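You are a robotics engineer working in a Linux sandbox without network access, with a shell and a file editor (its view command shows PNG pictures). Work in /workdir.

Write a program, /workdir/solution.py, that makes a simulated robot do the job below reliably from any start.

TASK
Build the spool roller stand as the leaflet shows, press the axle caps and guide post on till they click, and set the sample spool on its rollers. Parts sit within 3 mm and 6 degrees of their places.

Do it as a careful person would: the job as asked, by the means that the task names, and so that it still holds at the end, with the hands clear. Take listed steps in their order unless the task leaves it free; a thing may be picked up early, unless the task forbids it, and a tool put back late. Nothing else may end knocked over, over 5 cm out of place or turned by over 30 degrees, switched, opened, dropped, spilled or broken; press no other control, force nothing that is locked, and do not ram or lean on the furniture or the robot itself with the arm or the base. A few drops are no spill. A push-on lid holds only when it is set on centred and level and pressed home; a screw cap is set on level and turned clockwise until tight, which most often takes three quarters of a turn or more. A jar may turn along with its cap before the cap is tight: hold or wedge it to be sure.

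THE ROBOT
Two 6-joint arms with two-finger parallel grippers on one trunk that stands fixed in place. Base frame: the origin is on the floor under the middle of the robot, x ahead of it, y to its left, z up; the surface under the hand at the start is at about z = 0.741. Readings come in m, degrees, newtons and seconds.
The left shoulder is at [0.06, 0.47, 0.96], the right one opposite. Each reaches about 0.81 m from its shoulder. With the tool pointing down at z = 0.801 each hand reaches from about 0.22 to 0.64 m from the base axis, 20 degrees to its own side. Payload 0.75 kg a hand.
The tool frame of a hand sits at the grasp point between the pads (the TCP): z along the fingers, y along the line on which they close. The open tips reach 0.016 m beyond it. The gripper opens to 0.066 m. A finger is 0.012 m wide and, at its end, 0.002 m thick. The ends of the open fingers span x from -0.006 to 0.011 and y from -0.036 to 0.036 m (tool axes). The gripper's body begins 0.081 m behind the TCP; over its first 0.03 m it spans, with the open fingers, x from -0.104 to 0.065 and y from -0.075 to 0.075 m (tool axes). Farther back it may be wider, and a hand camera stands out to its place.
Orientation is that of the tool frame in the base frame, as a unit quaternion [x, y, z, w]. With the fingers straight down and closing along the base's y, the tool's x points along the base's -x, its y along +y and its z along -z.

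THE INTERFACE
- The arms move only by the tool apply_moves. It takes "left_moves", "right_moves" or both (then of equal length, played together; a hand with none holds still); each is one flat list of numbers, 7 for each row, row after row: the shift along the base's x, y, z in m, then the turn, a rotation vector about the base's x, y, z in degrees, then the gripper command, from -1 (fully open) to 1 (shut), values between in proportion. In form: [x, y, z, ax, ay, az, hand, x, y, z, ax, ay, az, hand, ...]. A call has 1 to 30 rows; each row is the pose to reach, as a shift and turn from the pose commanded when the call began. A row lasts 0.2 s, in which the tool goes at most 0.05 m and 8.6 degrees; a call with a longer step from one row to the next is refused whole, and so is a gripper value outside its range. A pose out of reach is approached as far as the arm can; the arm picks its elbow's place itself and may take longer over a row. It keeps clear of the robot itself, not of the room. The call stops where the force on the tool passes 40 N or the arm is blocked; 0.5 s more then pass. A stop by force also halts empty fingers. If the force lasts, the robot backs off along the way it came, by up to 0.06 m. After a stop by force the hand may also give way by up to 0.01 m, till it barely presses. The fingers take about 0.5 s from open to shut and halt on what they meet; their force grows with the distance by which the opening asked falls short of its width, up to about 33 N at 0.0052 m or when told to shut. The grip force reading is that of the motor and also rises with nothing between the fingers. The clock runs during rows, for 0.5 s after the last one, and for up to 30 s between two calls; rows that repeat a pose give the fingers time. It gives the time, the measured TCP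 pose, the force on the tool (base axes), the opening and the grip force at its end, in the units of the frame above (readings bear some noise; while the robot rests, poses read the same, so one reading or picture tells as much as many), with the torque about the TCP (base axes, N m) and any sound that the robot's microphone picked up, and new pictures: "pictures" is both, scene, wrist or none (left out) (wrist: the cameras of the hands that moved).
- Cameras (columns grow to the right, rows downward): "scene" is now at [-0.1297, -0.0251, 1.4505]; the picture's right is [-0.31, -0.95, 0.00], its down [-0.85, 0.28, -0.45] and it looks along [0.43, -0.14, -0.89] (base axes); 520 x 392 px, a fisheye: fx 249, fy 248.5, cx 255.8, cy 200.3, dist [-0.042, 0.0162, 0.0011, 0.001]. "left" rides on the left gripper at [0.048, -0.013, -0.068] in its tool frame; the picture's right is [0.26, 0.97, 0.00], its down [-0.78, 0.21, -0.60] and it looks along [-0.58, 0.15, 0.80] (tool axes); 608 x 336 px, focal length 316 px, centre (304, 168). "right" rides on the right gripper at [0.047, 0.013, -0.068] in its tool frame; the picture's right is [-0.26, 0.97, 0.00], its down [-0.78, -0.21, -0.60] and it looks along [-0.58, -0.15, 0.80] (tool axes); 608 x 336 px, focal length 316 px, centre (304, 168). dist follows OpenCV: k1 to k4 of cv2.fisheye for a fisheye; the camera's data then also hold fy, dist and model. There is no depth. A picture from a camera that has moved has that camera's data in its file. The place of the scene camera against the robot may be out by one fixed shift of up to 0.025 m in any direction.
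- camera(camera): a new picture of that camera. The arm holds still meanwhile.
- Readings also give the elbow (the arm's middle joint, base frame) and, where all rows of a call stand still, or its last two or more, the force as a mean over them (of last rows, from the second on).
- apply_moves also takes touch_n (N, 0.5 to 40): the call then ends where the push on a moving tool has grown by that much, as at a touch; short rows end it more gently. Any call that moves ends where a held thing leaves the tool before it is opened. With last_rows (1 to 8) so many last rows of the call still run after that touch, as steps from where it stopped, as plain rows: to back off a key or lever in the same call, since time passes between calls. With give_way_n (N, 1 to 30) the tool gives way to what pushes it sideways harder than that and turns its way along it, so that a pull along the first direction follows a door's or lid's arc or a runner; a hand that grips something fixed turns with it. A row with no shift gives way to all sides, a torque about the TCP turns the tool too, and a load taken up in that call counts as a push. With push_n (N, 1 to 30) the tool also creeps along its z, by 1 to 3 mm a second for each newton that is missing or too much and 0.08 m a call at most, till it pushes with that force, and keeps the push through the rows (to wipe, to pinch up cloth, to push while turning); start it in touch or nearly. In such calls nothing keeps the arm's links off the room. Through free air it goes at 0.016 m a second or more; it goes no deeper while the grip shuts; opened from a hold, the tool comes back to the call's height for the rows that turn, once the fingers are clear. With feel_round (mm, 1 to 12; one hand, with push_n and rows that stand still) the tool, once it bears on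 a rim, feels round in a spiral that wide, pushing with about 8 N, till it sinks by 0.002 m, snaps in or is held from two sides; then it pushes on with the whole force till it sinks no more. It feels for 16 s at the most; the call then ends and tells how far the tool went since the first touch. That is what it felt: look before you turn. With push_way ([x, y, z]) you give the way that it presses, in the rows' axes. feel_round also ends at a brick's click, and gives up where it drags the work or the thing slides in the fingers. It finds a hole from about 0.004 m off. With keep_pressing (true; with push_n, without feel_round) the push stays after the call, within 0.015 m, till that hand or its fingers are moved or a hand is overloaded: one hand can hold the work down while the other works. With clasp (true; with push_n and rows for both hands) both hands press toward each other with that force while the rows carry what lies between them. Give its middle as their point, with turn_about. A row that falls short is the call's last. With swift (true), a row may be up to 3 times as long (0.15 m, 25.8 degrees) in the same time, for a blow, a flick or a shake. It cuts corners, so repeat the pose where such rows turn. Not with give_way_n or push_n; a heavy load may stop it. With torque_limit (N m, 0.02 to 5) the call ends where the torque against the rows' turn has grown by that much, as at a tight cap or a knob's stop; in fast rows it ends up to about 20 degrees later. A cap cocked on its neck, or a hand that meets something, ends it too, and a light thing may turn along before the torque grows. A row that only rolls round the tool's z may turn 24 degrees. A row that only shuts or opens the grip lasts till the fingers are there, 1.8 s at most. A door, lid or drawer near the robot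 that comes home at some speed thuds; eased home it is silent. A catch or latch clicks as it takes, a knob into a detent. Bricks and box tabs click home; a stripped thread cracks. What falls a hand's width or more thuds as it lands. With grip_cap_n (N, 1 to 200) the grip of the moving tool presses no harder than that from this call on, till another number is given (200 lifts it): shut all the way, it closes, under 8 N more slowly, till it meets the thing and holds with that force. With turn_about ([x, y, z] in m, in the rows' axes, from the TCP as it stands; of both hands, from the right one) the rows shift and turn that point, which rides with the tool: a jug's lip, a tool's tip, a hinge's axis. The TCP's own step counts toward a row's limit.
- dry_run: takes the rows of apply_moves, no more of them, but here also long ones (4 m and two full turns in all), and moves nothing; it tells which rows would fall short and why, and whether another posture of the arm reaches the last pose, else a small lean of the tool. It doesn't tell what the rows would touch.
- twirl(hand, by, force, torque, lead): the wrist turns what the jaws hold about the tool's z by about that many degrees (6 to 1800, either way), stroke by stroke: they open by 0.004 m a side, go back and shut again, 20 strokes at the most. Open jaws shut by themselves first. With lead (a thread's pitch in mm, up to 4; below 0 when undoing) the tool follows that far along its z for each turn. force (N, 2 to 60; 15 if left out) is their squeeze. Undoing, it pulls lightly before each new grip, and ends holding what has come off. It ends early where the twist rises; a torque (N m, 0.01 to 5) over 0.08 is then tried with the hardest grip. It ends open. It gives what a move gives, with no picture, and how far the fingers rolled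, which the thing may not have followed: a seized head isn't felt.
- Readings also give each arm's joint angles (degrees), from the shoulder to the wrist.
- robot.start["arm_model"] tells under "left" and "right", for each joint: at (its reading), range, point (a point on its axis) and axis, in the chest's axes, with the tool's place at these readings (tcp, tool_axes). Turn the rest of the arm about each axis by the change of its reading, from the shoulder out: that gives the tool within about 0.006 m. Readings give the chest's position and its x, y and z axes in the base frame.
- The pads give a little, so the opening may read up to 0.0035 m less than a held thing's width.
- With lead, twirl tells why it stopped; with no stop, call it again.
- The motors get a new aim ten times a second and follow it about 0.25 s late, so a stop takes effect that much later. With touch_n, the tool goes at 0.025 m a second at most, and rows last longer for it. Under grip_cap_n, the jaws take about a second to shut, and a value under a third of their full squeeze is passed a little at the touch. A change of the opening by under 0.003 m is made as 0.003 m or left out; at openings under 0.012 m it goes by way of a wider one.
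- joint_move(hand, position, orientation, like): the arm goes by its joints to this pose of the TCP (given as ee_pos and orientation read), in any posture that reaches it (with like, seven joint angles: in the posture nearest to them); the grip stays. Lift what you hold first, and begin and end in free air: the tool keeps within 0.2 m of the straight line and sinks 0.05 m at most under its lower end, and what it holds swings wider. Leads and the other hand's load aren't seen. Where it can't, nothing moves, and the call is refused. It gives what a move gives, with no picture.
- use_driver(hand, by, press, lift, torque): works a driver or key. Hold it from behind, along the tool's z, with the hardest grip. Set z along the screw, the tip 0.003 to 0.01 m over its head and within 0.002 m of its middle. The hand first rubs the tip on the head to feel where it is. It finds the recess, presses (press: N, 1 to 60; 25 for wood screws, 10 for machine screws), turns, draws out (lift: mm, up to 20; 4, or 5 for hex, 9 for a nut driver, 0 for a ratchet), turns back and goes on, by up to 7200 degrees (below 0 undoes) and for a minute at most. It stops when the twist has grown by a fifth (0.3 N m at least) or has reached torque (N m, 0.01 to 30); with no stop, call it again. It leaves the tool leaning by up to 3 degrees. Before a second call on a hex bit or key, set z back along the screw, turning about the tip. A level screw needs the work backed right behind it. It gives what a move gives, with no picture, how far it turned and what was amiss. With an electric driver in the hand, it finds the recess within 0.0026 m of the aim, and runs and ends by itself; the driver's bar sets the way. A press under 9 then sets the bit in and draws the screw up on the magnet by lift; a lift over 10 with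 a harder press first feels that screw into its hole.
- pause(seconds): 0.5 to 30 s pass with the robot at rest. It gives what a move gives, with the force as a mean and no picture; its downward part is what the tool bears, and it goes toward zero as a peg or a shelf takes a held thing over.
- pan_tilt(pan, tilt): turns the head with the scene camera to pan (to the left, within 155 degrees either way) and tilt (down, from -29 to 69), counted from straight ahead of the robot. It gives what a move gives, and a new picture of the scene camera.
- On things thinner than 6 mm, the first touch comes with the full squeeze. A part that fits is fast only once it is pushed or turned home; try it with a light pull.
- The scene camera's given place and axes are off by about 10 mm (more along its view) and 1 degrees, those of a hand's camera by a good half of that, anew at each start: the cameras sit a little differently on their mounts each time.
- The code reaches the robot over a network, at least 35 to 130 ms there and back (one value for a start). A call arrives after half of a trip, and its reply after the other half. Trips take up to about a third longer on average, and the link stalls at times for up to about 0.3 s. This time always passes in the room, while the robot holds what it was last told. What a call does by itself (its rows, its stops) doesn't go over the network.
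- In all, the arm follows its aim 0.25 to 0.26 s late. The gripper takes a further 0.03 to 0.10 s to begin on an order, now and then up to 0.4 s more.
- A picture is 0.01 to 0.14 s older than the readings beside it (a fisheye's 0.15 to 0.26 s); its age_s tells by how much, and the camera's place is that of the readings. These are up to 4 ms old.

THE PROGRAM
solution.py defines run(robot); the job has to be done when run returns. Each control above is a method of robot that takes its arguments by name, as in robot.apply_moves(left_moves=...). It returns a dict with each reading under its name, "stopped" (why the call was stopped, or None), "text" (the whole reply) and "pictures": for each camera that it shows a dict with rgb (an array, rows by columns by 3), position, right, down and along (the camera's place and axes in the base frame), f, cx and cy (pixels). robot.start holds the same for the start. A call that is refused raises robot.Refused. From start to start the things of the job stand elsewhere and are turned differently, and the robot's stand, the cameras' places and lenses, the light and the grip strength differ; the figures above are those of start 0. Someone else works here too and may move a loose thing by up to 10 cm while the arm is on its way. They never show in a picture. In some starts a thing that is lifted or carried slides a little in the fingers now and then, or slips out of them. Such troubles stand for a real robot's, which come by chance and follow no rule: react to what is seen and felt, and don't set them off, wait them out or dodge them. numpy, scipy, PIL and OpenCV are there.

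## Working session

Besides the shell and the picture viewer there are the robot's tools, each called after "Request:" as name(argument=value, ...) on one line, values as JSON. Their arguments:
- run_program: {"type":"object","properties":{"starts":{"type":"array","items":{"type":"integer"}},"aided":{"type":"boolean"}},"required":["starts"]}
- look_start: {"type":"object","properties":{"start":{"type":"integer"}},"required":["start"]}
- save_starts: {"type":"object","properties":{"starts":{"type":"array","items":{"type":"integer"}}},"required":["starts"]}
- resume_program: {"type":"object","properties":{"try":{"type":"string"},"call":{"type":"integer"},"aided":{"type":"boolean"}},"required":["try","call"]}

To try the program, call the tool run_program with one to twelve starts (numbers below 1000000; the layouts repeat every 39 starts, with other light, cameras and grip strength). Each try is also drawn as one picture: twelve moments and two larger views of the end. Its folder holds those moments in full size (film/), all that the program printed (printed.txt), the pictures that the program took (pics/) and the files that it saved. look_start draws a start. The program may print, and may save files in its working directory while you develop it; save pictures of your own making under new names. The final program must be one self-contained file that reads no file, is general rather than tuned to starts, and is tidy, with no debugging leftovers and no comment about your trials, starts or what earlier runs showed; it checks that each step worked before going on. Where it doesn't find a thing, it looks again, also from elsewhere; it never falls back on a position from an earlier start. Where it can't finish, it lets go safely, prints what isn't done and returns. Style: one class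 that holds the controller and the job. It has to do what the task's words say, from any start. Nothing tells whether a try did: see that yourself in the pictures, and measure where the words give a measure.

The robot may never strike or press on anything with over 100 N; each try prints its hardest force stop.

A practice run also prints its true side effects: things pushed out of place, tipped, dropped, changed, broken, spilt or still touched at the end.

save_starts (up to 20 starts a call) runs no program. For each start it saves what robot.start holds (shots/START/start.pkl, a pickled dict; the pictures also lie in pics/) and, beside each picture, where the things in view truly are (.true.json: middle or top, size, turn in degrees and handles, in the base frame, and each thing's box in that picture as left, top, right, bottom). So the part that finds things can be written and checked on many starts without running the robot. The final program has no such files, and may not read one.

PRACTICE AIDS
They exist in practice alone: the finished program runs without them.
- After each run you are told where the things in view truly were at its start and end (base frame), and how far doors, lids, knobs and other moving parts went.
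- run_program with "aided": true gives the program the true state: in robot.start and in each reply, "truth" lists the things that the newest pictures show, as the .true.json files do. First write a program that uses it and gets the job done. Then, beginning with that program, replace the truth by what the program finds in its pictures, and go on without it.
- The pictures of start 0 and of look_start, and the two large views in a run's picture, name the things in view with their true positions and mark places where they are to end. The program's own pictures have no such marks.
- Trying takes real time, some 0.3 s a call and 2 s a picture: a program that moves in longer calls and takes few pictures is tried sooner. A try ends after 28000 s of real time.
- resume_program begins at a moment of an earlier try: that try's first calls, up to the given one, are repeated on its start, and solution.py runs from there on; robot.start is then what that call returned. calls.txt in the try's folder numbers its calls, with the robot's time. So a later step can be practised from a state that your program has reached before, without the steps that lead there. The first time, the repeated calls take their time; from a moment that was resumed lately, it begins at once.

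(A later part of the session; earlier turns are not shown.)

```bash
cd /workdir && cat > tools/tr.py <<'EOF'
# tr.py RUN from to name... : truth relative to the base
import sys,glob,pickle,numpy as np
L=pickle.load(open(sorted(glob.glob(f'/workdir/runs/{sys.argv[1]}*'))[-1]+'/log.pkl','rb')); B=None
for i,(n,_,r) in enumerate(L['calls']):
    if n!='camera': continue
    T=r['truth']; T=T['things'] if isinstance(T,dict) else T
    for t in T:
        if t['name']=='roller stand base': B=t
    if not int(sys.argv[2])<=i<=int(sys.argv[3]) or B is None: continue
    a=np.radians(B['yaw']); R=np.array([[np.cos(a),np.sin(a),0],[-np.sin(a),np.cos(a),0],[0,0,1]]); o=np.r_[B['centre'][:2],B['foot_top_z'][0]]; s=''
    for t in T:
        p=R@(np.array(t['centre'])-o)*1000
        if any(w in t['name'] for w in sys.argv[4:]) and 'rack' not in t['name'] and (abs(p[0])<130 and abs(p[1])<100 or 'all' in sys.argv): s+=f" |{t['name'].split()[-1][:3]} {p[0]:.0f} {p[1]:.0f} {p[2]:.0f} y{(t['yaw']-B['yaw']+180)%360-180:.0f} t{t['tilt']}"
    print(i,list(r['pictures'])[0][0],f"B {o[0]*1000:.0f} {o[1]*1000:.0f} {B['yaw']:.0f}",s)
EOF
python3 tools/tr.py 027 20 190 bearing 'steel axle' | cut -c1-170 | awk 'NR%1==0' ; python3 tools/ev.py 027 100 190 dbg | awk '{printf "%s:%s/%s ", $1,$3,$5}'; cat > /tmp/z.py <<'EOF'
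exec(open('/workdir/tools/replay.py').read()); L=load('027'); ims=[]
for i,pt,sc in ((6,[.045,.06,.024],6),(15,[.045,.06,.024],6)):
    b,t,V,F=restore(L,i); v=V[0]; c=project(v,apply(b.base.pose,pt))[0]
    ims.append(cv2.resize(cv2.getRectSubPix((np.clip(v.rgb[...,::-1]*.85,0,1)**.75*255).astype(np.uint8),(80,56),tuple(c)),None,fx=sc,fy=sc,interpolation=cv2.INTER_CUBIC)[::-1,::-1].copy())
for k in (57,58):
    (n,p),=L['calls'][k][2]['pictures'].items(); ims.append(cv2.resize(p['rgb'][::-1,::-1,::-1][:168,160:400],None,fx=2,fy=2,interpolation=cv2.INTER_CUBIC))
mont(ims,2)
EOF
python3 /tmp/z.py
```

```text
20 l B 438 41 -90  |bea -36 60 24 y90 t90 |bea 36 60 24 y90 t90 |bea -36 -20 24 y93 t90 |bea 36 -20 24 y90 t90 |axl 104 61 25 y-90 t90
21 r B 438 41 -90  |bea -36 60 24 y90 t90 |bea 36 60 24 y90 t90 |bea -36 -20 24 y93 t90 |bea 36 -20 24 y90 t90 |axl 104 61 25 y-90 t90
25 l B 438 41 -90  |bea -36 60 24 y90 t90 |bea 36 60 24 y90 t90 |bea -36 -20 24 y93 t90 |axl 104 61 25 y-90 t90
36 r B 437 41 -90  |bea -36 60 24 y90 t90 |bea 36 60 24 y90 t90 |bea -37 -20 24 y90 t90 |axl 104 62 25 y-90 t90
59 r B 438 44 -90  |bea -36 60 24 y87 t88 |bea 35 59 28 y79 t98 |bea -36 -20 24 y78 t88 |axl 88 59 27 y-89 t89
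60 l B 438 44 -90  |bea -36 60 24 y87 t88 |bea 35 59 28 y79 t98 |axl 88 59 27 y-89 t89
76 l B 438 43 -90  |bea -35 60 24 y90 t90 |bea 53 57 25 y136 t77 |bea -36 -20 24 y90 t90 |bea 36 -21 24 y90 t90 |axl 108 58 24 y-91 t90
77 r B 438 43 -90  |bea -35 60 24 y90 t90 |bea 53 57 25 y136 t77 |bea -36 -20 24 y90 t90 |bea 36 -21 24 y90 t90 |axl 108 58 24 y-91 t90
80 l B 438 43 -90  |bea -35 60 24 y90 t90 |bea 53 57 25 y136 t77 |bea -36 -20 24 y90 t90 |axl 108 58 24 y-91 t90
91 r B 438 43 -90  |bea -35 60 24 y90 t90 |bea 53 56 24 y136 t77 |bea -36 -20 24 y90 t90 |axl 108 58 24 y-92 t90
124 r B 438 44 -90  |bea -35 60 24 y90 t90 |bea 44 54 29 y108 t121 |bea -36 -20 24 y90 t90 |axl 98 58 28 y-85 t87
125 l B 438 44 -90  |bea -35 60 24 y90 t90 |bea 44 54 29 y108 t121 |axl 98 58 28 y-85 t87
138 l B 437 44 -90  |bea -35 61 24 y90 t90 |bea 51 52 28 y107 t120 |bea -36 -19 24 y90 t90 |bea 36 -20 24 y90 t90 |axl 105 56 27 y-85 t87
139 r B 437 44 -90  |bea -35 61 24 y90 t90 |bea 51 52 28 y107 t120 |bea -36 -19 24 y90 t90 |bea 36 -20 24 y90 t90 |axl 105 56 27 y-85 t87
142 l B 437 44 -90  |bea -35 61 24 y90 t90 |bea 51 52 28 y107 t120 |bea -36 -19 24 y90 t90 |axl 105 56 27 y-86 t87
152 r B 438 44 -90  |bea -35 60 24 y89 t90 |bea 51 51 28 y107 t120 |bea -36 -20 24 y89 t90 |axl 105 55 27 y-86 t87
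172 r B 437 45 -91  |bea -36 60 24 y90 t90 |bea 43 54 30 y104 t129 |bea -36 -20 24 y90 t90 |axl 97 60 28 y-83 t86
173 l B 437 45 -91  |bea -36 60 24 y90 t90 |bea 43 54 30 y104 t129 |axl 97 60 28 y-83 t86
114:0/98.4 115:.7/98.3 116:1.5/98.2 117:2.3/98.1 118:4.1/96.8 119:5.6/96.4 120:7.4/96.2 121:9.1/95.5 122:10.8/94.7 162:0/96.9 163:.7/96.5 164:1.4/95.9 165:2.1/95.2 166:3.7/95 167:5.5/94.4 168:7.2/94.3 169:9/94 170:10.8/93.5 Traceback (most recent call last):
  File "/tmp/z.py", line 6, in <module>
    (n,p),=L['calls'][k][2]['pictures'].items(); ims.append(cv2.resize(p['rgb'][::-1,::-1,::-1][:168,160:400],None,fx=2,fy=2,interpolation=cv2.INTER_CUBIC))
    ^^^^^^
ValueError: not enough values to unpack (expected 1, got 0)
```

```bash
cd /workdir && cat > /tmp/e.py <<'EOF'
exec(open('/workdir/tools/ed.py').read())
sub("bias=np.zeros(6), drag=np.zeros(6), push","bias=np.zeros(6), drag=np.zeros(6), lessons=0, push")
fn('anchor','''
    def aim_at(self, arm, aim):
        """Sends the motors to these angles outright, which is more exact than by rows."""
        T = forward(arm.side, aim)
        self.read(self.robot.joint_move(hand=arm.side, position=T[:3, 3].tolist(),
                                        orientation=Rotation.from_matrix(T[:3, :3]).as_quat().tolist(),
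                                        like=self.reply[arm.side + '_joint angles']))
        arm.aim = aim

    def anchor(self, arm):
        """Tells an arm to stay where it is, so that later rows start from a known command."""
        arm.push = np.zeros(3)
        self.aim_at(arm, self.command(arm, arm.q, 0))

    def heed_stop(self, arm):
        stopped = self.reply['stopped']
        if stopped:
            self.anchor(arm)
            raise RuntimeError(stopped)
''')
fn('send','''
    def send(self, arm, path):
        """Plays motor angles, a row each."""
        for first in range(0, len(path), 30):
            aims = path[first:first + 30]
            steps = np.array([gap(forward(arm.side, arm.aim), forward(arm.side, aim)) for aim in aims])
            rows = np.c_[steps[:, :3], steps[:, 3:] / DEG, np.full(len(aims), 1 - 2 * arm.opening / OPEN)]
            self.read(self.robot.apply_moves(**{arm.side + '_moves': rows.ravel().tolist()}))
            arm.aim = aims[-1]
            self.heed_stop(arm)

    def hop(self, arm, aim):
        """Makes a short move."""
        try:
            self.aim_at(arm, aim)
            self.heed_stop(arm)
        except self.robot.Refused:
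            self.send(arm, np.linspace(arm.aim, aim, 4 + int(row_count(arm.side, arm.aim, aim)))[1:])
''')
fn('drive','''
    def drive(self, arm, q, free=True):
        """Moves an arm straight to joint angles. In free air, what it misses by teaches its bias and drag."""
        way = np.sign(q - arm.q) * (abs(q - arm.q) > 0.03 * DEG)
        first, last = self.command(arm, arm.q, way), self.command(arm, q, way)
        rows = row_count(arm.side, first, last)
        if rows > 0.1 and abs(first - arm.aim).max() > 0.5 * DEG:
            self.hop(arm, first)
        if rows < 0.5:
            self.hop(arm, last)
        else:
            shares = (1 - np.cos(np.linspace(0, np.pi, 3 + int(1.6 * rows)))) / 2
            self.send(arm, first + np.outer(shares[1:], last - first))
            arm.lessons = 0
        if free:
            arm.lessons += 1
            miss = np.clip(q - arm.q, -0.5 * DEG, 0.5 * DEG) / (min(arm.lessons + 3, 9) if rows < 0.5 else 9)
            arm.bias += miss * abs(way)
            arm.drag += 0.6 * miss * way
''')
fsub('/workdir/src/70_control.py',"self.drive({arm.side: self.joints_for(arm, U, focus)}, free)","self.drive(arm, self.joints_for(arm, U, focus), free)")
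sub("self.drive({arm.side: self.joints_for(arm, T, focus)}, free)","self.drive(arm, self.joints_for(arm, T, focus), free)")
sub("self.drive({arm.side: q})","self.drive(arm, q)")
sub("self.send({arm.side: [arm.aim] * 3})","self.send(arm, [arm.aim] * 3)")
sub("self.drive({arm.side: arm.q}, free=False)","self.drive(arm, arm.q, free=False)")
fn('ease_off','''
    def ease_off(self, *arms):
        """Takes the push off the hands where they are."""
        holds = [(arm, arm.q, arm.push) for arm in arms if arm and arm.push.any()]
        for share, (arm, q, push) in product((0.8, 0.6, 0.4, 0.2, 0), holds):
            arm.push = push * share
            self.drive(arm, q, free=False)
''')
sub("stay = {backer.side: backer.q} if backer else {}","stay = backer and backer.q")
sub('''                backer.push = way * force
            self.drive({arm.side: self.joints_for(arm, self.holding_at(arm, T), apply(T, step.nose)), **stay}, free=False)''',
'''                backer.push = way * force
                self.drive(backer, stay, free=False)
            self.drive(arm, self.joints_for(arm, self.holding_at(arm, T), apply(T, step.nose)), free=False)''')
sub("if found.support > 0.5 and found.shown > 15:","if found.support > (0.38 if 'steel' in thing.kind.shape.colours else 0.5) and found.shown > 15:")
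H='/workdir/tools/hook.py'; s=open(H).read(); i=s.index("    def drive(s, goals"); j=s.index("    Builder.match, Builder.drive, Builder.look =")
open(H,'w').write(s[:i]+'''    def drive(s, a, q, free=True):
        q0 = a.q; d0(s, a, q, free); h = a.side
        DRV.append((len(CALLS), h, free, q0, q, a.q, np.c_[a.bias, a.drag], a.push.copy(), a.aim + a.offset, sys._getframe(2).f_code.co_name, s.reply[h + '_contact_force'], a.width))
'''+s[j:])
EOF
python3 /tmp/e.py; cat > tools/x2.py <<'EOF'


def rel(b):
    T = LAST.truth; B = [t for t in T if t['name'] == 'roller stand base'][0]; F = inv(pose([*B['centre'][:2], B['foot_top_z'][0]], Z * B['yaw'] * DEG)); s = ''
    for t in T:
        p = apply(F, t['centre']) / MM
        if TN.get(t['name']) in (BEARING, AXLE, ROLLER) and abs(p[1] - 60) < 15 and abs(p[0]) < 130:
            s += f" |{p[0]:.0f} {p[1]-60:.0f} {p[2]-24:.0f} y{(t['yaw']-B['yaw'])%180-90:.0f} t{t['tilt']-90}"
    return s
def insert(self, arm, grip, step, seat, backing):
    def go(out, low, free=False):
        T = self.base.pose @ pose(step.way * out * MM) @ step.seat @ at(50, 0, 0, -Y * low * 0.56) @ at(-50) @ inv(step.seat) @ seat
        self.drive(arm, inverse(arm.side, self.holding_at(arm, T)), free)
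        return apply(inv(self.base.pose @ step.seat) @ arm.load.pose, step.nose) / MM + [52, 0, 0]
    helper = self.other(arm)
    for low in 1.3, 1.3, 0.5, 2:
        self.line_up(arm, grip, step, seat); self.back_up(helper, backing)
        R = []
        for k in range(4): go(106, low, True); R.append(go(97, low, True)[1:] + [0, low])
        print('low', low, 'rehearse', np.round(R, 1).tolist())
        for out in (91, 85, 79, 73, 63, 53, 43, 33, 25, 19, 13, 6, 0):
            n = go(out, low); self.look(helper); print(out, n.round(1), rel(self))
            if n[0] > out + 3.5: break
        for o in np.arange(n[0], 105, 6): go(o, low + 0.5)
        self.look(helper); print('out', rel(self)); self.release(helper, backing.grip)
    raise RuntimeError('end')
Builder.insert = insert
EOF
python3 tools/resume.py 025_start12 6 tools/x2.py
```

```text
025_start12 call 338
```

Request:
resume_program(try="025_start12", call=338, aided=true)

```text
start 12: the program ran to its end; ended at 934 s after 258 calls; force stops 0; side effects: rs axle is still touched; picture: runs/028_start12/film.png
truly, at the start (base frame, m): roller stand base middle [0.444, -0.046, 0.757], turned -107.0 degrees; blue bearing middle [0.413, 0.212, 0.764], turned -160.0 degrees; blue bearing middle [0.438, 0.145, 0.764], turned -160.0 degrees; blue bearing middle [0.474, 0.235, 0.764], turned -160.0 degrees; blue bearing middle [0.499, 0.167, 0.764], turned -160.0 degrees; flanged roller middle [0.552, 0.225, 0.766], turned -160.0 degrees; flanged roller middle [0.618, 0.249, 0.766], turned -160.0 degrees; steel axle middle [0.392, -0.245, 0.762], turned -6.0 degrees; steel axle middle [0.445, -0.249, 0.762], turned -6.0 degrees; small sample spool middle [0.553, -0.254,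 0.818], turned -4.0 degrees; filament guide post middle [0.284, -0.068, 0.778], turned -107.0 degrees; bearing rack middle [0.524, 0.215, 0.755], turned -70.0 degrees; axle rack middle [0.5, -0.25, 0.754], turned -94.0 degrees; planet gear middle [0.507, -0.426, 0.757], turned -86.0 degrees
truly, at the end (base frame, m): roller stand base middle [0.438, 0.036, 0.757], turned -93.0 degrees; blue bearing middle [0.5, 0.069, 0.768], turned -3.0 degrees; blue bearing middle [0.496, -0.003, 0.768], turned -73.0 degrees; flanged roller middle [0.498, 0.034, 0.767], turned -3.0 degrees; flanged roller middle [0.418, 0.038, 0.767], turned 177.0 degrees; steel axle middle [0.492, -0.069, 0.768], turned 176.0 degrees; steel axle middle [0.445, -0.249, 0.762], turned -6.0 degrees; small sample spool middle [0.553, -0.254, 0.818], turned -4.0 degrees; filament guide post middle [0.284, -0.068, 0.778], turned -107.0 degrees; bearing rack middle [0.521, 0.214, 0.755], turned -70.0 degrees; axle rack middle [0.5, -0.25, 0.754], turned -94.0 degrees; roller stand leaflet middle [0.786, -0.037, 0.877], turned -97.0 degrees; planet gear middle [0.507, -0.426, 0.757], turned -86.0 degrees; ring gear middle [0.4, -0.526, 0.756], turned -93.0 degrees
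low 1.3 rehearse [[-0.7, -0.1], [-0.7, -0.4], [-0.6, 0.3], [-0.3, 0.2]]
91 [91.1  0.6 -1.4]  |-36 0 0 y0 t0 |36 0 0 y0 t0 |-1 0 -1 y0 t0 |94 0 0 y-3 t2
85 [87.7  2.1 -1.9]  |-36 0 0 y0 t0 |36 0 0 y0 t0 |-1 0 -1 y0 t0 |90 0 0 y-1 t1
79 [87.9  5.2 -4.5]  |-36 0 0 y0 t0 |35 1 0 y0 t0 |-1 0 -1 y0 t0 |90 2 0 y1 t0
out  |-36 0 0 y0 t0 |37 -1 3 y14 t-8 |-1 0 -1 y0 t0 |92 -3 5 y-5 t3
low 1.3 rehearse [[1.0, -0.2], [0.9, -0.8], [0.1, -0.4], [-0.1, -0.6]]
91 [97.2  3.  -4.6]  |-36 0 0 y0 t0 |35 -0 0 y0 t0 |-1 0 -1 y0 t0 |99 3 -5 y-8 t4
out  |-36 0 0 y0 t0 |35 -0 0 y0 t0 |-1 0 -1 y0 t0 |105 1 -2 y-7 t3
low 0.5 rehearse [[-0.6, 0.2], [0.2, -0.0], [0.0, 0.4], [-0.1, -0.7]]
91 [91.6  0.  -1. ]  |-35 0 0 y0 t0 |36 -0 0 y0 t0 |-0 0 -1 y0 t0 |93 -1 0 y-2 t1
85 [89.8  3.  -3.4]  |-35 0 0 y0 t0 |36 -0 0 y0 t0 |-0 0 -1 y0 t0 |92 -0 0 y1 t-1
out  |-35 0 0 y0 t0 |36 -0 1 y-78 t5 |-0 0 -1 y0 t0 |104 -0 -1 y5 t-1
low 2 rehearse [[0.2, 0.5], [0.1, -0.1], [0.7, 0.4], [0.8, 0.3]]
91 [96.2  3.7 -3.2]  |-36 0 0 y0 t0 |36 -0 0 y-72 t3 |-1 0 -1 y0 t0 |97 2 -1 y-3 t1
out  |-36 0 0 y0 t0 |36 -0 0 y-71 t3 |-1 0 -1 y0 t0 |102 -1 0 y-1 t1
EXC RuntimeError('end') ['build:1377', 'mount:1311', 'insert:1412']
255 calls 28 pics 934.0 s; real 298
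```

```bash
cd /workdir && cat > tools/x3.py <<'EOF'


def insert(self, arm, grip, step, seat, backing):
    helper = self.other(arm)
    self.travel(arm, self.holding_at(arm, self.base.pose @ at(104, 0, 60) @ seat))
    def close(point, d, line):
        eye = frame(helper.mount[:3, 3], FINGERTIPS - helper.mount[:3, 3], Y); tools = []; costs = []
        for tilt in 20, 40, 60, 70, 78:
            E = pose(point) @ (turns(Z, 24)[:, None] @ at(turn=Y * (180 - tilt)) @ pose(-Z * d) @ turns(Z, 24)).reshape(-1, 4, 4)
            for up in 0, 15, 28:
                tools.append(E @ inv(eye @ at(turn=Y * -up))); costs.append(0.3 * strain(helper.side, tools[-1]) - 20 * unit(E[:, :3, 3] - point) @ unit(line))
        tools, costs = np.vstack(tools), np.concatenate(costs)
        for T in tools[np.argsort(costs)[:1500]]:
            if is_clear(helper.side, T, OPEN, self.bodies() + self.fence + self.hand(arm), self.table, 9 * MM) and self.route(helper, T):
                self.set_fingers(helper, OPEN); self.travel(helper, T); self.read(self.robot.pause(seconds=.5)); v = self.look(helper)
                print(len(CALLS) - 1, project(v, point)); return
    B = self.base.pose[:3, :3]
    close(apply(arm.load.pose, step.nose), .075, Z); close(apply(arm.load.pose, step.nose), .075, B @ [-1, 0, .7])
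    close(apply(self.base.pose, [-.0395, -.02, .024]), .12, B @ [-1, 0, .1]); close(apply(self.base.pose, [-.0395, -.02, .024]), .11, B @ [-1, 0, 1])
    raise RuntimeError('end')
Builder.insert = insert
EOF
python3 tools/resume.py 025_start12 6 tools/x3.py
```

```text
025_start12 call 338
```

Request:
resume_program(try="025_start12", call=338)

```text
start 12: the program ran to its end; ended at 747 s after 48 calls; force stops 0; side effects: rs axle is still touched; picture: runs/029_start12/film.png
truly, at the start (base frame, m): roller stand base middle [0.444, -0.046, 0.757], turned -107.0 degrees; blue bearing middle [0.413, 0.212, 0.764], turned -160.0 degrees; blue bearing middle [0.438, 0.145, 0.764], turned -160.0 degrees; blue bearing middle [0.474, 0.235, 0.764], turned -160.0 degrees; blue bearing middle [0.499, 0.167, 0.764], turned -160.0 degrees; flanged roller middle [0.552, 0.225, 0.766], turned -160.0 degrees; flanged roller middle [0.618, 0.249, 0.766], turned -160.0 degrees; steel axle middle [0.392, -0.245, 0.762], turned -6.0 degrees; steel axle middle [0.445, -0.249, 0.762], turned -6.0 degrees; small sample spool middle [0.553, -0.254, 0.818], turned -4.0 degrees; filament guide post middle [0.284, -0.068, 0.778], turned -107.0 degrees; bearing rack middle [0.524, 0.215, 0.755], turned -70.0 degrees; axle rack middle [0.5, -0.25, 0.754], turned -94.0 degrees; planet gear middle [0.507, -0.426, 0.757], turned -86.0 degrees
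truly, at the end (base frame, m): roller stand base middle [0.438, 0.041, 0.757], turned -90.0 degrees; blue bearing middle [0.498, 0.077, 0.768], turned 0.0 degrees; blue bearing middle [0.418, 0.077, 0.768], turned 3.0 degrees; flanged roller middle [0.498, 0.042, 0.767], turned 0.0 degrees; flanged roller middle [0.418, 0.041, 0.767], turned -180.0 degrees; steel axle middle [0.499, -0.065, 0.827], turned 180.0 degrees; steel axle middle [0.445, -0.249, 0.762], turned -6.0 degrees; small sample spool middle [0.553, -0.254, 0.818], turned -4.0 degrees; filament guide post middle [0.284, -0.068, 0.778], turned -107.0 degrees; bearing rack middle [0.521, 0.214, 0.755], turned -70.0 degrees; axle rack middle [0.5, -0.25, 0.754], turned -94.0 degrees; roller stand leaflet middle [0.786, -0.037, 0.877], turned -97.0 degrees; planet gear middle [0.507, -0.426, 0.757], turned -86.0 degrees; planet gear middle [0.528, -0.503, 0.757], turned -93.0 degrees; ring gear middle [0.4, -0.526, 0.756], turned -93.0 degrees
25 (array([278.08, 122.64]), array(0.08))
29 (array([276.35, 119.31]), array(0.07))
37 (array([273.45, 117.57]), array(0.12))
44 (array([253.64, 200.45]), array(0.11))
EXC RuntimeError('end') ['build:1377', 'mount:1311', 'insert:1406']
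45 calls 5 pics 746.7 s; real 49
```

```bash
cd /workdir && cat > /tmp/z.py <<'EOF'
exec(open('/workdir/tools/replay.py').read()); L=load('029'); ims=[]
import re
for l in open(glob.glob('/workdir/runs/029*')[0]+'/ev.txt'):
    m=re.search(r'PRINT (\d+) \(array\(\[ *([\d.]+) *, *([\d.]+)',l)
    if m:
        (n,p),=L['calls'][int(m[1])][2]['pictures'].items()
        ims.append(cv2.resize(cv2.getRectSubPix(p['rgb'][...,::-1].copy(),(90,70),(float(m[2]),float(m[3]))),None,fx=5,fy=5,interpolation=cv2.INTER_CUBIC)[::-1,::-1].copy())
mont(ims,2)
EOF
python3 /tmp/z.py
```

```text
(no output)
```

View /workdir/v/a.png

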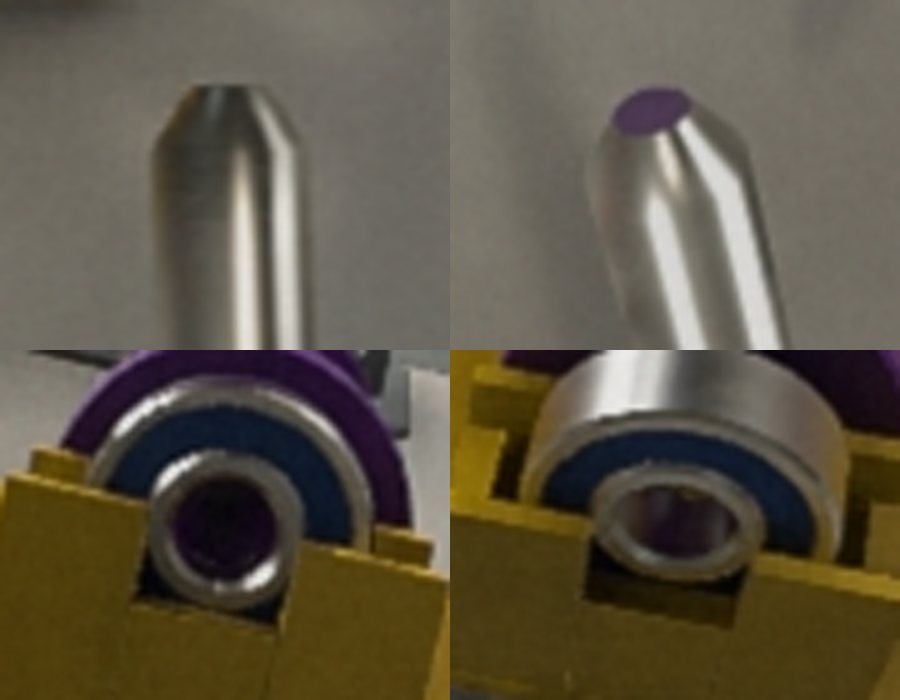

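```bash
cd /workdir && cat > tools/x2.py <<'EOF'


def rel(b, y):
    T = LAST.truth; B = [t for t in T if t['name'] == 'roller stand base'][0]; F = inv(pose([*B['centre'][:2], B['foot_top_z'][0]], Z * B['yaw'] * DEG)); s = f"B{B['centre'][1]*1000:.0f}"
    for t in T:
        p = apply(F, t['centre']) / MM - [0, y, 24]
        if TN.get(t['name']) in (BEARING, AXLE, ROLLER) and abs(p[1]) < 15 and abs(p[0]) < 130 and (TN[t['name']] is AXLE or p[2] > .5 or abs(t['tilt'] - 90) > 1):
            s += f" |{p[0]:.0f} {p[1]:.0f} {p[2]:.0f} t{t['tilt']-90}"
    return s
def insert(self, arm, grip, step, seat, backing):
    low = 1.2; helper = self.other(arm)
    def go(out, free=False, trim=0):
        T = self.base.pose @ pose((step.way * out + trim) * MM) @ step.seat @ at(50, 0, 0, -Y * low * 0.56) @ at(-50) @ inv(step.seat) @ seat
        self.drive(arm, inverse(arm.side, self.holding_at(arm, T)), free)
        return apply(inv(self.base.pose @ step.seat) @ arm.load.pose, [step.nose, 50 * MM * X]) / MM + [[52, 0, low], [-50, 0, 0]]
    self.line_up(arm, grip, step, seat); self.back_up(helper, backing)
    for k in range(3): go(106, True); go(97, True)
    out, force, trim, stride = 97, 0, np.zeros(3), 5
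    for k in range(60):
        arm.push = self.base.pose[:3, :3] @ -step.way * force
        n, h = go(out - stride, trim=trim); trim[1:] -= 0.4 * h[1:]; gain = out - h[0]; out = h[0]
        self.look(helper); print(f'F{force:.0f} o{out:.1f} h{h[1]:.1f},{h[2]:.1f} n{n[1]:.1f},{n[2]:.1f}', rel(self, step.seat[1, 3] / MM))
        if out < 0.5 or force > 15: break
        if gain < stride - 1.5 or (stride < 2 and gain < 1.5): force, stride = force + 1.5, 1
        else: force, stride = max(0, force - max(gain - stride, 0) * .5 - .3), 3
    if out > 3: raise RuntimeError('end')
    self.ease_off(arm); self.release(helper, backing.grip)
    if self.done == 7: Builder.insert = insert0
insert0, Builder.insert = Builder.insert, insert
EOF
python3 tools/resume.py 025_start12 6 tools/x2.py
```

```text
025_start12 call 338
```

Request:
resume_program(try="025_start12", call=338, aided=true)

```text
start 12: the program ran to its end; ended at 768 s after 92 calls; force stops 0; side effects: rs base is still touched; rs axle is still touched; picture: runs/030_start12/film.png
truly, at the start (base frame, m): roller stand base middle [0.444, -0.046, 0.757], turned -107.0 degrees; blue bearing middle [0.413, 0.212, 0.764], turned -160.0 degrees; blue bearing middle [0.438, 0.145, 0.764], turned -160.0 degrees; blue bearing middle [0.474, 0.235, 0.764], turned -160.0 degrees; blue bearing middle [0.499, 0.167, 0.764], turned -160.0 degrees; flanged roller middle [0.552, 0.225, 0.766], turned -160.0 degrees; flanged roller middle [0.618, 0.249, 0.766], turned -160.0 degrees; steel axle middle [0.392, -0.245, 0.762], turned -6.0 degrees; steel axle middle [0.445, -0.249, 0.762], turned -6.0 degrees; small sample spool middle [0.553, -0.254, 0.818], turned -4.0 degrees; filament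 guide post middle [0.284, -0.068, 0.778], turned -107.0 degrees; bearing rack middle [0.524, 0.215, 0.755], turned -70.0 degrees; axle rack middle [0.5, -0.25, 0.754], turned -94.0 degrees; planet gear middle [0.507, -0.426, 0.757], turned -86.0 degrees
truly, at the end (base frame, m): roller stand base middle [0.438, 0.042, 0.757], turned -90.0 degrees; blue bearing middle [0.498, 0.078, 0.768], turned 0.0 degrees; blue bearing middle [0.498, 0.007, 0.769], turned -9.0 degrees; flanged roller middle [0.498, 0.043, 0.767], turned 0.0 degrees; flanged roller middle [0.418, 0.043, 0.767], turned -179.0 degrees; steel axle middle [0.498, -0.045, 0.769], turned 180.0 degrees; small sample spool middle [0.553, -0.254, 0.818], turned -4.0 degrees; filament guide post middle [0.284, -0.068, 0.778], turned -107.0 degrees; bearing rack middle [0.521, 0.214, 0.755], turned -70.0 degrees; axle rack middle [0.5, -0.25, 0.754], turned -94.0 degrees; roller stand leaflet middle [0.786, -0.037, 0.877], turned -97.0 degrees; planet gear middle [0.507, -0.426, 0.757], turned -86.0 degrees; ring gear middle [0.4, -0.526, 0.756], turned -93.0 degrees
F0 o92.3 h0.5,0.3 n0.5,0.3 B41 |95 1 0 t2
F0 o90.5 h0.6,0.3 n0.9,0.3 B41 |93 1 0 t1
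F0 o90.1 h1.0,0.2 n1.6,0.0 B41 |92 1 0 t1
F2 o88.2 h-0.4,1.3 n-0.2,1.6 B41 |36 0 1 t0 |90 -1 2 t1
F1 o87.9 h1.1,0.6 n1.8,0.2 B41 |90 1 1 t1
F2 o88.0 h0.8,0.1 n1.9,0.1 B41 |90 0 1 t0
F4 o88.0 h0.7,-0.1 n1.5,0.4 B41 |90 0 0 t0
F5 o88.0 h0.5,0.0 n1.3,0.5 B41 |90 0 0 t0
F7 o87.7 h-0.6,-0.6 n0.1,-0.2 B41 |90 -1 0 t0
F8 o88.0 h-1.4,-0.4 n-0.1,-0.1 B41 |90 -1 0 t0
F10 o87.0 h-1.2,0.1 n-0.1,0.7 B41 |35 0 1 t6 |89 -1 1 t0
F11 o86.1 h-0.1,0.6 n0.1,0.6 B41 |35 0 1 t6 |89 0 1 t0
F13 o84.6 h0.1,0.5 n0.8,1.0 B41 |35 0 1 t6 |87 0 1 t0
F12 o83.8 h1.0,0.2 n1.3,0.3 B42 |35 0 1 t6 |87 0 1 t0
F14 o83.6 h1.2,0.4 n1.7,0.7 B42 |35 0 1 t6 |87 0 1 t0
F15 o83.4 h0.8,0.5 n1.6,1.1 B42 |35 0 1 t6 |87 0 1 t0
EXC RuntimeError('end') ['build:1377', 'mount:1311', 'insert:1412']
89 calls 21 pics 767.6 s; real 90
```

```bash
cd /workdir && python3 - <<'EOF'
s=open('tools/x2.py').read(); i=s.index("    out, force, trim, stride"); j=s.index("    if out > 3")
open('tools/x2.py','w').write(s[:i].replace('low = 1.2','low = 0.2')+'''    out, force, trim, stride = 97, 0, np.zeros(3), 5
    def wiggle(r):
        J = self.base.pose[:3, :3].T @ jacobian(arm.side, arm.q, apply(arm.load.pose, step.nose))[:3, 3:]
        a = np.linspace(0, 1, 30); R = r * MM * np.sin(np.pi * a); P = np.c_[0 * a, R * np.cos(a * 8 * np.pi), R * np.sin(a * 8 * np.pi)]
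        self.send(arm, arm.aim + np.c_[0 * P, P @ inv(J).T])
        return apply(inv(self.base.pose @ step.seat) @ arm.load.pose, [step.nose, 50 * MM * X]) / MM + [[52, 0, low], [-50, 0, 0]]
    for k in range(60):
        arm.push = self.base.pose[:3, :3] @ -step.way * force
        if force > 12: helper.push = -Z * 20 - arm.push * .5; self.drive(helper, helper.q, False)
        n, h = go(out - stride, trim=trim); trim[1:] -= 0.4 * h[1:]; gain = out - h[0]; w = ''
        if gain < max(stride - 1.5, 1.5):
            w = f'w{h[0]:.1f}'; n, h = wiggle(2.5); gain = out - h[0]
        out = h[0]
        self.look(helper); print(f'F{force:.0f} {w} o{out:.1f} h{h[1]:.1f},{h[2]:.1f} n{n[1]:.1f},{n[2]:.1f}', rel(self, step.seat[1, 3] / MM))
        if out < 0.5 or force > 26: break
        if gain < max(stride - 1.5, 1.5): force, stride = force * 1.25 + .7, 1
        else: force, stride = max(0, force - max(gain - stride, 0) * .5 - .3), 3
'''+s[j:])
EOF
python3 tools/resume.py 025_start12 6 tools/x2.py
```

```text
025_start12 call 338
```

Request:
resume_program(try="025_start12", call=338, aided=true)

```text
start 12: the program ran to its end; ended at 753 s after 62 calls; force stops 0; side effects: rs base is still touched; rs axle is still touched; picture: runs/031_start12/film.png
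truly, at the start (base frame, m): roller stand base middle [0.444, -0.046, 0.757], turned -107.0 degrees; blue bearing middle [0.413, 0.212, 0.764], turned -160.0 degrees; blue bearing middle [0.438, 0.145, 0.764], turned -160.0 degrees; blue bearing middle [0.474, 0.235, 0.764], turned -160.0 degrees; blue bearing middle [0.499, 0.167, 0.764], turned -160.0 degrees; flanged roller middle [0.552, 0.225, 0.766], turned -160.0 degrees; flanged roller middle [0.618, 0.249, 0.766], turned -160.0 degrees; steel axle middle [0.392, -0.245, 0.762], turned -6.0 degrees; steel axle middle [0.445, -0.249, 0.762], turned -6.0 degrees; small sample spool middle [0.553, -0.254, 0.818], turned -4.0 degrees; filament guide post middle [0.284, -0.068, 0.778], turned -107.0 degrees; bearing rack middle [0.524, 0.215, 0.755], turned -70.0 degrees; axle rack middle [0.5, -0.25, 0.754], turned -94.0 degrees; planet gear middle [0.507, -0.426, 0.757], turned -86.0 degrees
truly, at the end (base frame, m): roller stand base middle [0.438, 0.041, 0.757], turned -90.0 degrees; blue bearing middle [0.498, 0.077, 0.768], turned 0.0 degrees; blue bearing middle [0.499, 0.005, 0.768], turned 0.0 degrees; flanged roller middle [0.498, 0.042, 0.767], turned 0.0 degrees; flanged roller middle [0.418, 0.041, 0.767], turned -180.0 degrees; steel axle middle [0.498, -0.051, 0.768], turned 179.0 degrees; small sample spool middle [0.553, -0.254, 0.818], turned -4.0 degrees; filament guide post middle [0.284, -0.068, 0.778], turned -107.0 degrees; bearing rack middle [0.521, 0.214, 0.755], turned -70.0 degrees; axle rack middle [0.5, -0.25, 0.754], turned -94.0 degrees; roller stand leaflet middle [0.786, -0.037, 0.877], turned -97.0 degrees; planet gear middle [0.507, -0.426, 0.757], turned -86.0 degrees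; ring gear middle [0.4, -0.526, 0.756], turned -93.0 degrees
F0  o93.0 h-0.2,-0.8 n-0.6,-0.7 B41 |96 0 -1 t1
F0  o91.2 h0.2,0.1 n-0.0,0.1 B41 |93 0 0 t1
F0  o89.3 h0.2,-0.2 n0.1,-0.1 B41 |92 0 0 t1
EXC Refused('row 2 steps farther than a row can; nothing moved') ['build:1377', 'mount:1311', 'insert:1415', 'wiggle:1408', 'send:790', 'call:68', '_answer:54']
59 calls 8 pics 752.8 s; real 67
```

```bash
cd /workdir && sed -i 's/P @ inv(J).T\]/P[:, 1:] @ inv(J[1:, :2]).T, 0 * a]/' tools/x2.py && python3 tools/resume.py 025_start12 6 tools/x2.py
```

```text
025_start12 call 338
```

Request:
resume_program(try="025_start12", call=338, aided=true)

```text
start 12: the program ran to its end; ended at 1322 s after 551 calls; force stops 0; side effects: rs cap is still touched; picture: runs/032_start12/film.png
truly, at the start (base frame, m): roller stand base middle [0.444, -0.046, 0.757], turned -107.0 degrees; blue bearing middle [0.413, 0.212, 0.764], turned -160.0 degrees; blue bearing middle [0.438, 0.145, 0.764], turned -160.0 degrees; blue bearing middle [0.474, 0.235, 0.764], turned -160.0 degrees; blue bearing middle [0.499, 0.167, 0.764], turned -160.0 degrees; flanged roller middle [0.552, 0.225, 0.766], turned -160.0 degrees; flanged roller middle [0.618, 0.249, 0.766], turned -160.0 degrees; steel axle middle [0.392, -0.245, 0.762], turned -6.0 degrees; steel axle middle [0.445, -0.249, 0.762], turned -6.0 degrees; small sample spool middle [0.553, -0.254, 0.818], turned -4.0 degrees; filament guide post middle [0.284, -0.068, 0.778], turned -107.0 degrees; bearing rack middle [0.524, 0.215, 0.755], turned -70.0 degrees; axle rack middle [0.5, -0.25, 0.754], turned -94.0 degrees; planet gear middle [0.507, -0.426, 0.757], turned -86.0 degrees
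truly, at the end (base frame, m): roller stand base middle [0.473, 0.025, 0.757], turned -75.0 degrees; blue bearing middle [0.522, 0.075, 0.768], turned 15.0 degrees; blue bearing middle [0.493, 0.082, 0.755], turned -7.0 degrees; blue bearing middle [0.445, 0.055, 0.768], turned 15.0 degrees; blue bearing middle [0.405, 0.058, 0.755], turned 5.0 degrees; flanged roller middle [0.531, 0.039, 0.767], turned 15.0 degrees; flanged roller middle [0.454, 0.019, 0.767], turned -165.0 degrees; steel axle middle [0.499, 0.029, 0.755], turned -174.0 degrees; steel axle middle [0.427, 0.009, 0.755], turned -154.0 degrees; small sample spool middle [0.553, -0.254, 0.818], turned -4.0 degrees; black axle cap middle [0.499, 0.115, 0.768], turned -153.0 degrees; bearing rack middle [0.521, 0.214, 0.755], turned -70.0 degrees; roller stand leaflet middle [0.786, -0.037, 0.877], turned -97.0 degrees; axle rack middle [0.5, -0.25, 0.754], turned -94.0 degrees
t-10 |89 0 3 t-1
F0 w87.9 o87.1 h1.2,-1.3 n1.5,-1.9 B43 |35 0 3 t-10 |90 0 2 t-2
F1 w86.6 o85.0 h-3.2,1.8 n-4.2,1.9 B43 |34 -5 7 t-18 |88 -5 5 t-3
F0 w84.5 o83.2 h1.2,-0.9 n2.1,-1.1 B43 |32 0 10 t-15 |86 1 5 t-6
F0 w81.9 o78.7 h-0.2,3.1 n-0.8,3.3 B43 |30 -3 25 t-9 |83 -1 14 t-12
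F0 w78.3 o75.7 h-0.1,0.2 n-0.1,-0.2 B43 |28 -3 27 t-4 |81 -1 13 t-15
F0  o72.8 h-1.0,-0.1 n-0.3,0.2 B43 |25 -3 27 t-3 |77 -2 13 t-15
F0  o70.4 h-1.0,0.5 n-1.1,0.6 B43 |23 -4 27 t-4 |75 -2 14 t-15
F0  o67.9 h-0.3,-0.3 n-0.3,-0.1 B43 |20 -3 27 t-4 |73 -2 13 t-15
F0  o65.6 h-1.0,-0.2 n-1.0,-0.2 B43 |18 -4 27 t-4 |70 -2 13 t-15
F0  o63.0 h0.2,0.2 n0.2,0.1 B43 |15 -3 27 t-4 |67 -1 13 t-15
F0  o60.8 h1.0,0.4 n1.0,0.3 B43 |13 -2 27 t-4 |65 -1 13 t-15
F0  o58.0 h-0.6,0.2 n-0.5,-0.2 B43 |10 -4 26 t-4 |63 -2 13 t-15
F0  o56.2 h-0.2,0.1 n-0.1,0.1 B43 |9 -3 27 t-4 |61 -2 13 t-15
F0  o54.0 h0.3,0.1 n0.3,-0.2 B43 |6 -3 26 t-4 |59 -1 13 t-15
F0  o51.8 h1.3,0.1 n1.5,0.3 B43 |4 -2 27 t-4 |56 -1 13 t-15
F0  o49.5 h-0.2,-0.4 n0.2,-0.3 B43 |2 -3 26 t-4 |54 -2 13 t-15
F0  o46.8 h-0.6,-0.5 n-0.3,-0.4 B43 |-0 -3 26 t-4 |52 -2 13 t-15
F0  o44.0 h-0.0,0.2 n0.4,0.3 B43 |-4 -3 27 t-4 |49 -2 13 t-15
F0  o41.2 h-0.5,-0.2 n-0.3,-0.1 B43 |-6 -4 26 t-4 |46 -2 13 t-15
F0  o38.2 h-0.2,0.3 n-0.1,0.3 B43 |-9 -3 27 t-4 |43 -2 13 t-15
F0  o35.9 h1.3,0.7 n1.7,0.9 B43 |-12 -2 27 t-4 |41 -1 14 t-15
F0  o34.3 h1.2,1.1 n1.8,1.3 B43 |-13 -2 28 t-4 |39 -1 14 t-15
F0 w33.1 o27.9 h-0.1,1.1 n-0.0,1.8 B43 |-19 -5 31 t-2 |33 -3 16 t-17
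F0  o26.2 h1.1,1.4 n1.7,2.2 B43 |-20 -3 31 t-2 |31 -1 16 t-17
F0 w25.2 o18.6 h-1.6,1.8 n-2.0,2.7 B43 |-27 -7 35 t0 |25 -4 18 t-19
F0  o16.8 h0.2,2.5 n0.2,3.0 B43 |-29 -4 36 t0 |22 -2 19 t-20
F0 w15.3 o11.3 h0.0,1.9 n1.0,3.0 B43 |-32 -4 42 t4 |18 -2 21 t-23
F0 w10.4 o7.5 h1.7,0.9 n2.3,1.4 B43 |-33 -4 46 t7 |16 -1 23 t-26
F0 w6.1 o3.6 h1.3,1.6 n2.4,2.7 B43 |-35 -4 50 t9 |13 -2 25 t-28
F0 w3.0 o1.4 h0.9,-0.6 n1.8,0.0 B43 |-33 -6 55 t13 |13 -3 27 t-32
F0 w1.4 o0.9 h-0.1,-2.3 n0.5,-2.4 B43 |-31 -7 58 t16 |14 -4 27 t-35
F1 w1.0 o1.4 h-6.4,-3.6 n-5.5,-3.2 B44 |-30 -13 57 t16 |15 -10 26 t-35
F2 w1.3 o1.3 h-2.3,-4.1 n-2.5,-4.1 B44 |-29 -11 57 t16 |16 -6 26 t-36
F3 w1.3 o1.1 h-1.0,-3.7 n-0.6,-4.0 B44 |-29 -10 58 t17 |16 -5 26 t-36
F4 w1.2 o1.1 h-5.6,-3.4 n-6.5,-4.3 B44 |-29 -15 58 t16 |14 -10 27 t-36
F6 w1.0 o-1.1 h1.2,-0.5 n2.0,0.4 B44 |14 -3 30 t-37
EXC RuntimeError('the base does not show where it should be') ['build:1377', 'mount:1311', 'insert:1287', 'line_up:1223']
548 calls 98 pics 1321.8 s; real 1002
```

```bash
cd /workdir && python3 - <<'EOF'
s=open('tools/x2.py').read()
s=s.replace("self.line_up(arm, grip, step, seat); self.back_up(helper, backing)","""self.line_up(arm, grip, step, seat)
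    opts = []
    for lean, way in product((0, 10, 20, 30, 40), (1, -1)):
        g = pinches((36.5, step.seat[1, 3] / MM, 34), Y, 0, [-lean], ways=[way])[0]; tips = apply(g.tool, FINGERTIPS + np.outer([5, -5], X) * MM)
        T = self.base.pose @ pose((apply(g.tool, FINGERTIPS) - tips[tips[:, 2].argmin()]) * (lean > 0)) @ g.tool
        if is_clear(helper.side, T, 9, self.fence + hand_bodies(self.holding_at(arm, self.base.pose @ at(40) @ seat), 20), self.table, 8 * MM): opts.append((float(strain(helper.side, T)), lean, way, T))
    c, lean, way, T = min(opts, key=lambda o: o[0]); print(round(c, 1), lean, way)
    self.set_fingers(helper, 9); self.travel(helper, T @ BACK_OFF); self.glide(helper, pose(Z * 4 * MM) @ T, within=.8 * MM); self.glide(helper, pose(-Z * MM) @ T, free=False)
    helper.push = -Z * 14; self.drive(helper, helper.q, False); print('pin', gap(T, helper.pose)[:3] / MM)""")
s=s.replace("wiggle(2.5)","wiggle(1.5)").replace("for k in range(60)","for k in range(22)").replace("if out < 0.5 or force > 26: break","if out < 55 or force > 26: break").replace("low = 0.2","low = 0").replace("- .3), 3","- .3), 4")
open('tools/x2.py','w').write(s)
EOF
python3 tools/resume.py 025_start12 6 tools/x2.py
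```

```text
025_start12 call 338
```

Request:
resume_program(try="025_start12", call=338, aided=true)

```text
start 12: the program ran to its end; ended at 723 s after 31 calls; force stops 0; side effects: rs axle is still touched; picture: runs/033_start12/film.png
truly, at the start (base frame, m): roller stand base middle [0.444, -0.046, 0.757], turned -107.0 degrees; blue bearing middle [0.413, 0.212, 0.764], turned -160.0 degrees; blue bearing middle [0.438, 0.145, 0.764], turned -160.0 degrees; blue bearing middle [0.474, 0.235, 0.764], turned -160.0 degrees; blue bearing middle [0.499, 0.167, 0.764], turned -160.0 degrees; flanged roller middle [0.552, 0.225, 0.766], turned -160.0 degrees; flanged roller middle [0.618, 0.249, 0.766], turned -160.0 degrees; steel axle middle [0.392, -0.245, 0.762], turned -6.0 degrees; steel axle middle [0.445, -0.249, 0.762], turned -6.0 degrees; small sample spool middle [0.553, -0.254, 0.818], turned -4.0 degrees; filament guide post middle [0.284, -0.068, 0.778], turned -107.0 degrees; bearing rack middle [0.524, 0.215, 0.755], turned -70.0 degrees; axle rack middle [0.5, -0.25, 0.754], turned -94.0 degrees; planet gear middle [0.507, -0.426, 0.757], turned -86.0 degrees
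truly, at the end (base frame, m): roller stand base middle [0.438, 0.041, 0.757], turned -90.0 degrees; blue bearing middle [0.498, 0.077, 0.768], turned 0.0 degrees; blue bearing middle [0.498, 0.005, 0.768], turned 0.0 degrees; blue bearing middle [0.418, 0.077, 0.768], turned 3.0 degrees; blue bearing middle [0.418, 0.005, 0.768], turned 0.0 degrees; flanged roller middle [0.498, 0.042, 0.767], turned 0.0 degrees; flanged roller middle [0.418, 0.041, 0.767], turned -180.0 degrees; steel axle middle [0.499, -0.065, 0.766], turned -180.0 degrees; small sample spool middle [0.553, -0.254, 0.818], turned -4.0 degrees; black axle cap middle [0.333, 0.035, 0.753], turned 94.0 degrees; filament guide post middle [0.284, -0.068, 0.778], turned -107.0 degrees; axle rack middle [0.5, -0.25, 0.754], turned -94.0 degrees; bearing rack middle [0.521, 0.214, 0.755], turned -70.0 degrees; roller stand leaflet middle [0.786, -0.037, 0.877], turned -97.0 degrees; planet gear middle [0.507, -0.426, 0.757], turned -86.0 degrees; ring gear middle [0.4, -0.526, 0.756], turned -93.0 degrees
EXC ValueError('min() iterable argument is empty') ['build:1377', 'mount:1311', 'insert:1408']
28 calls 3 pics 722.9 s; real 30
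```

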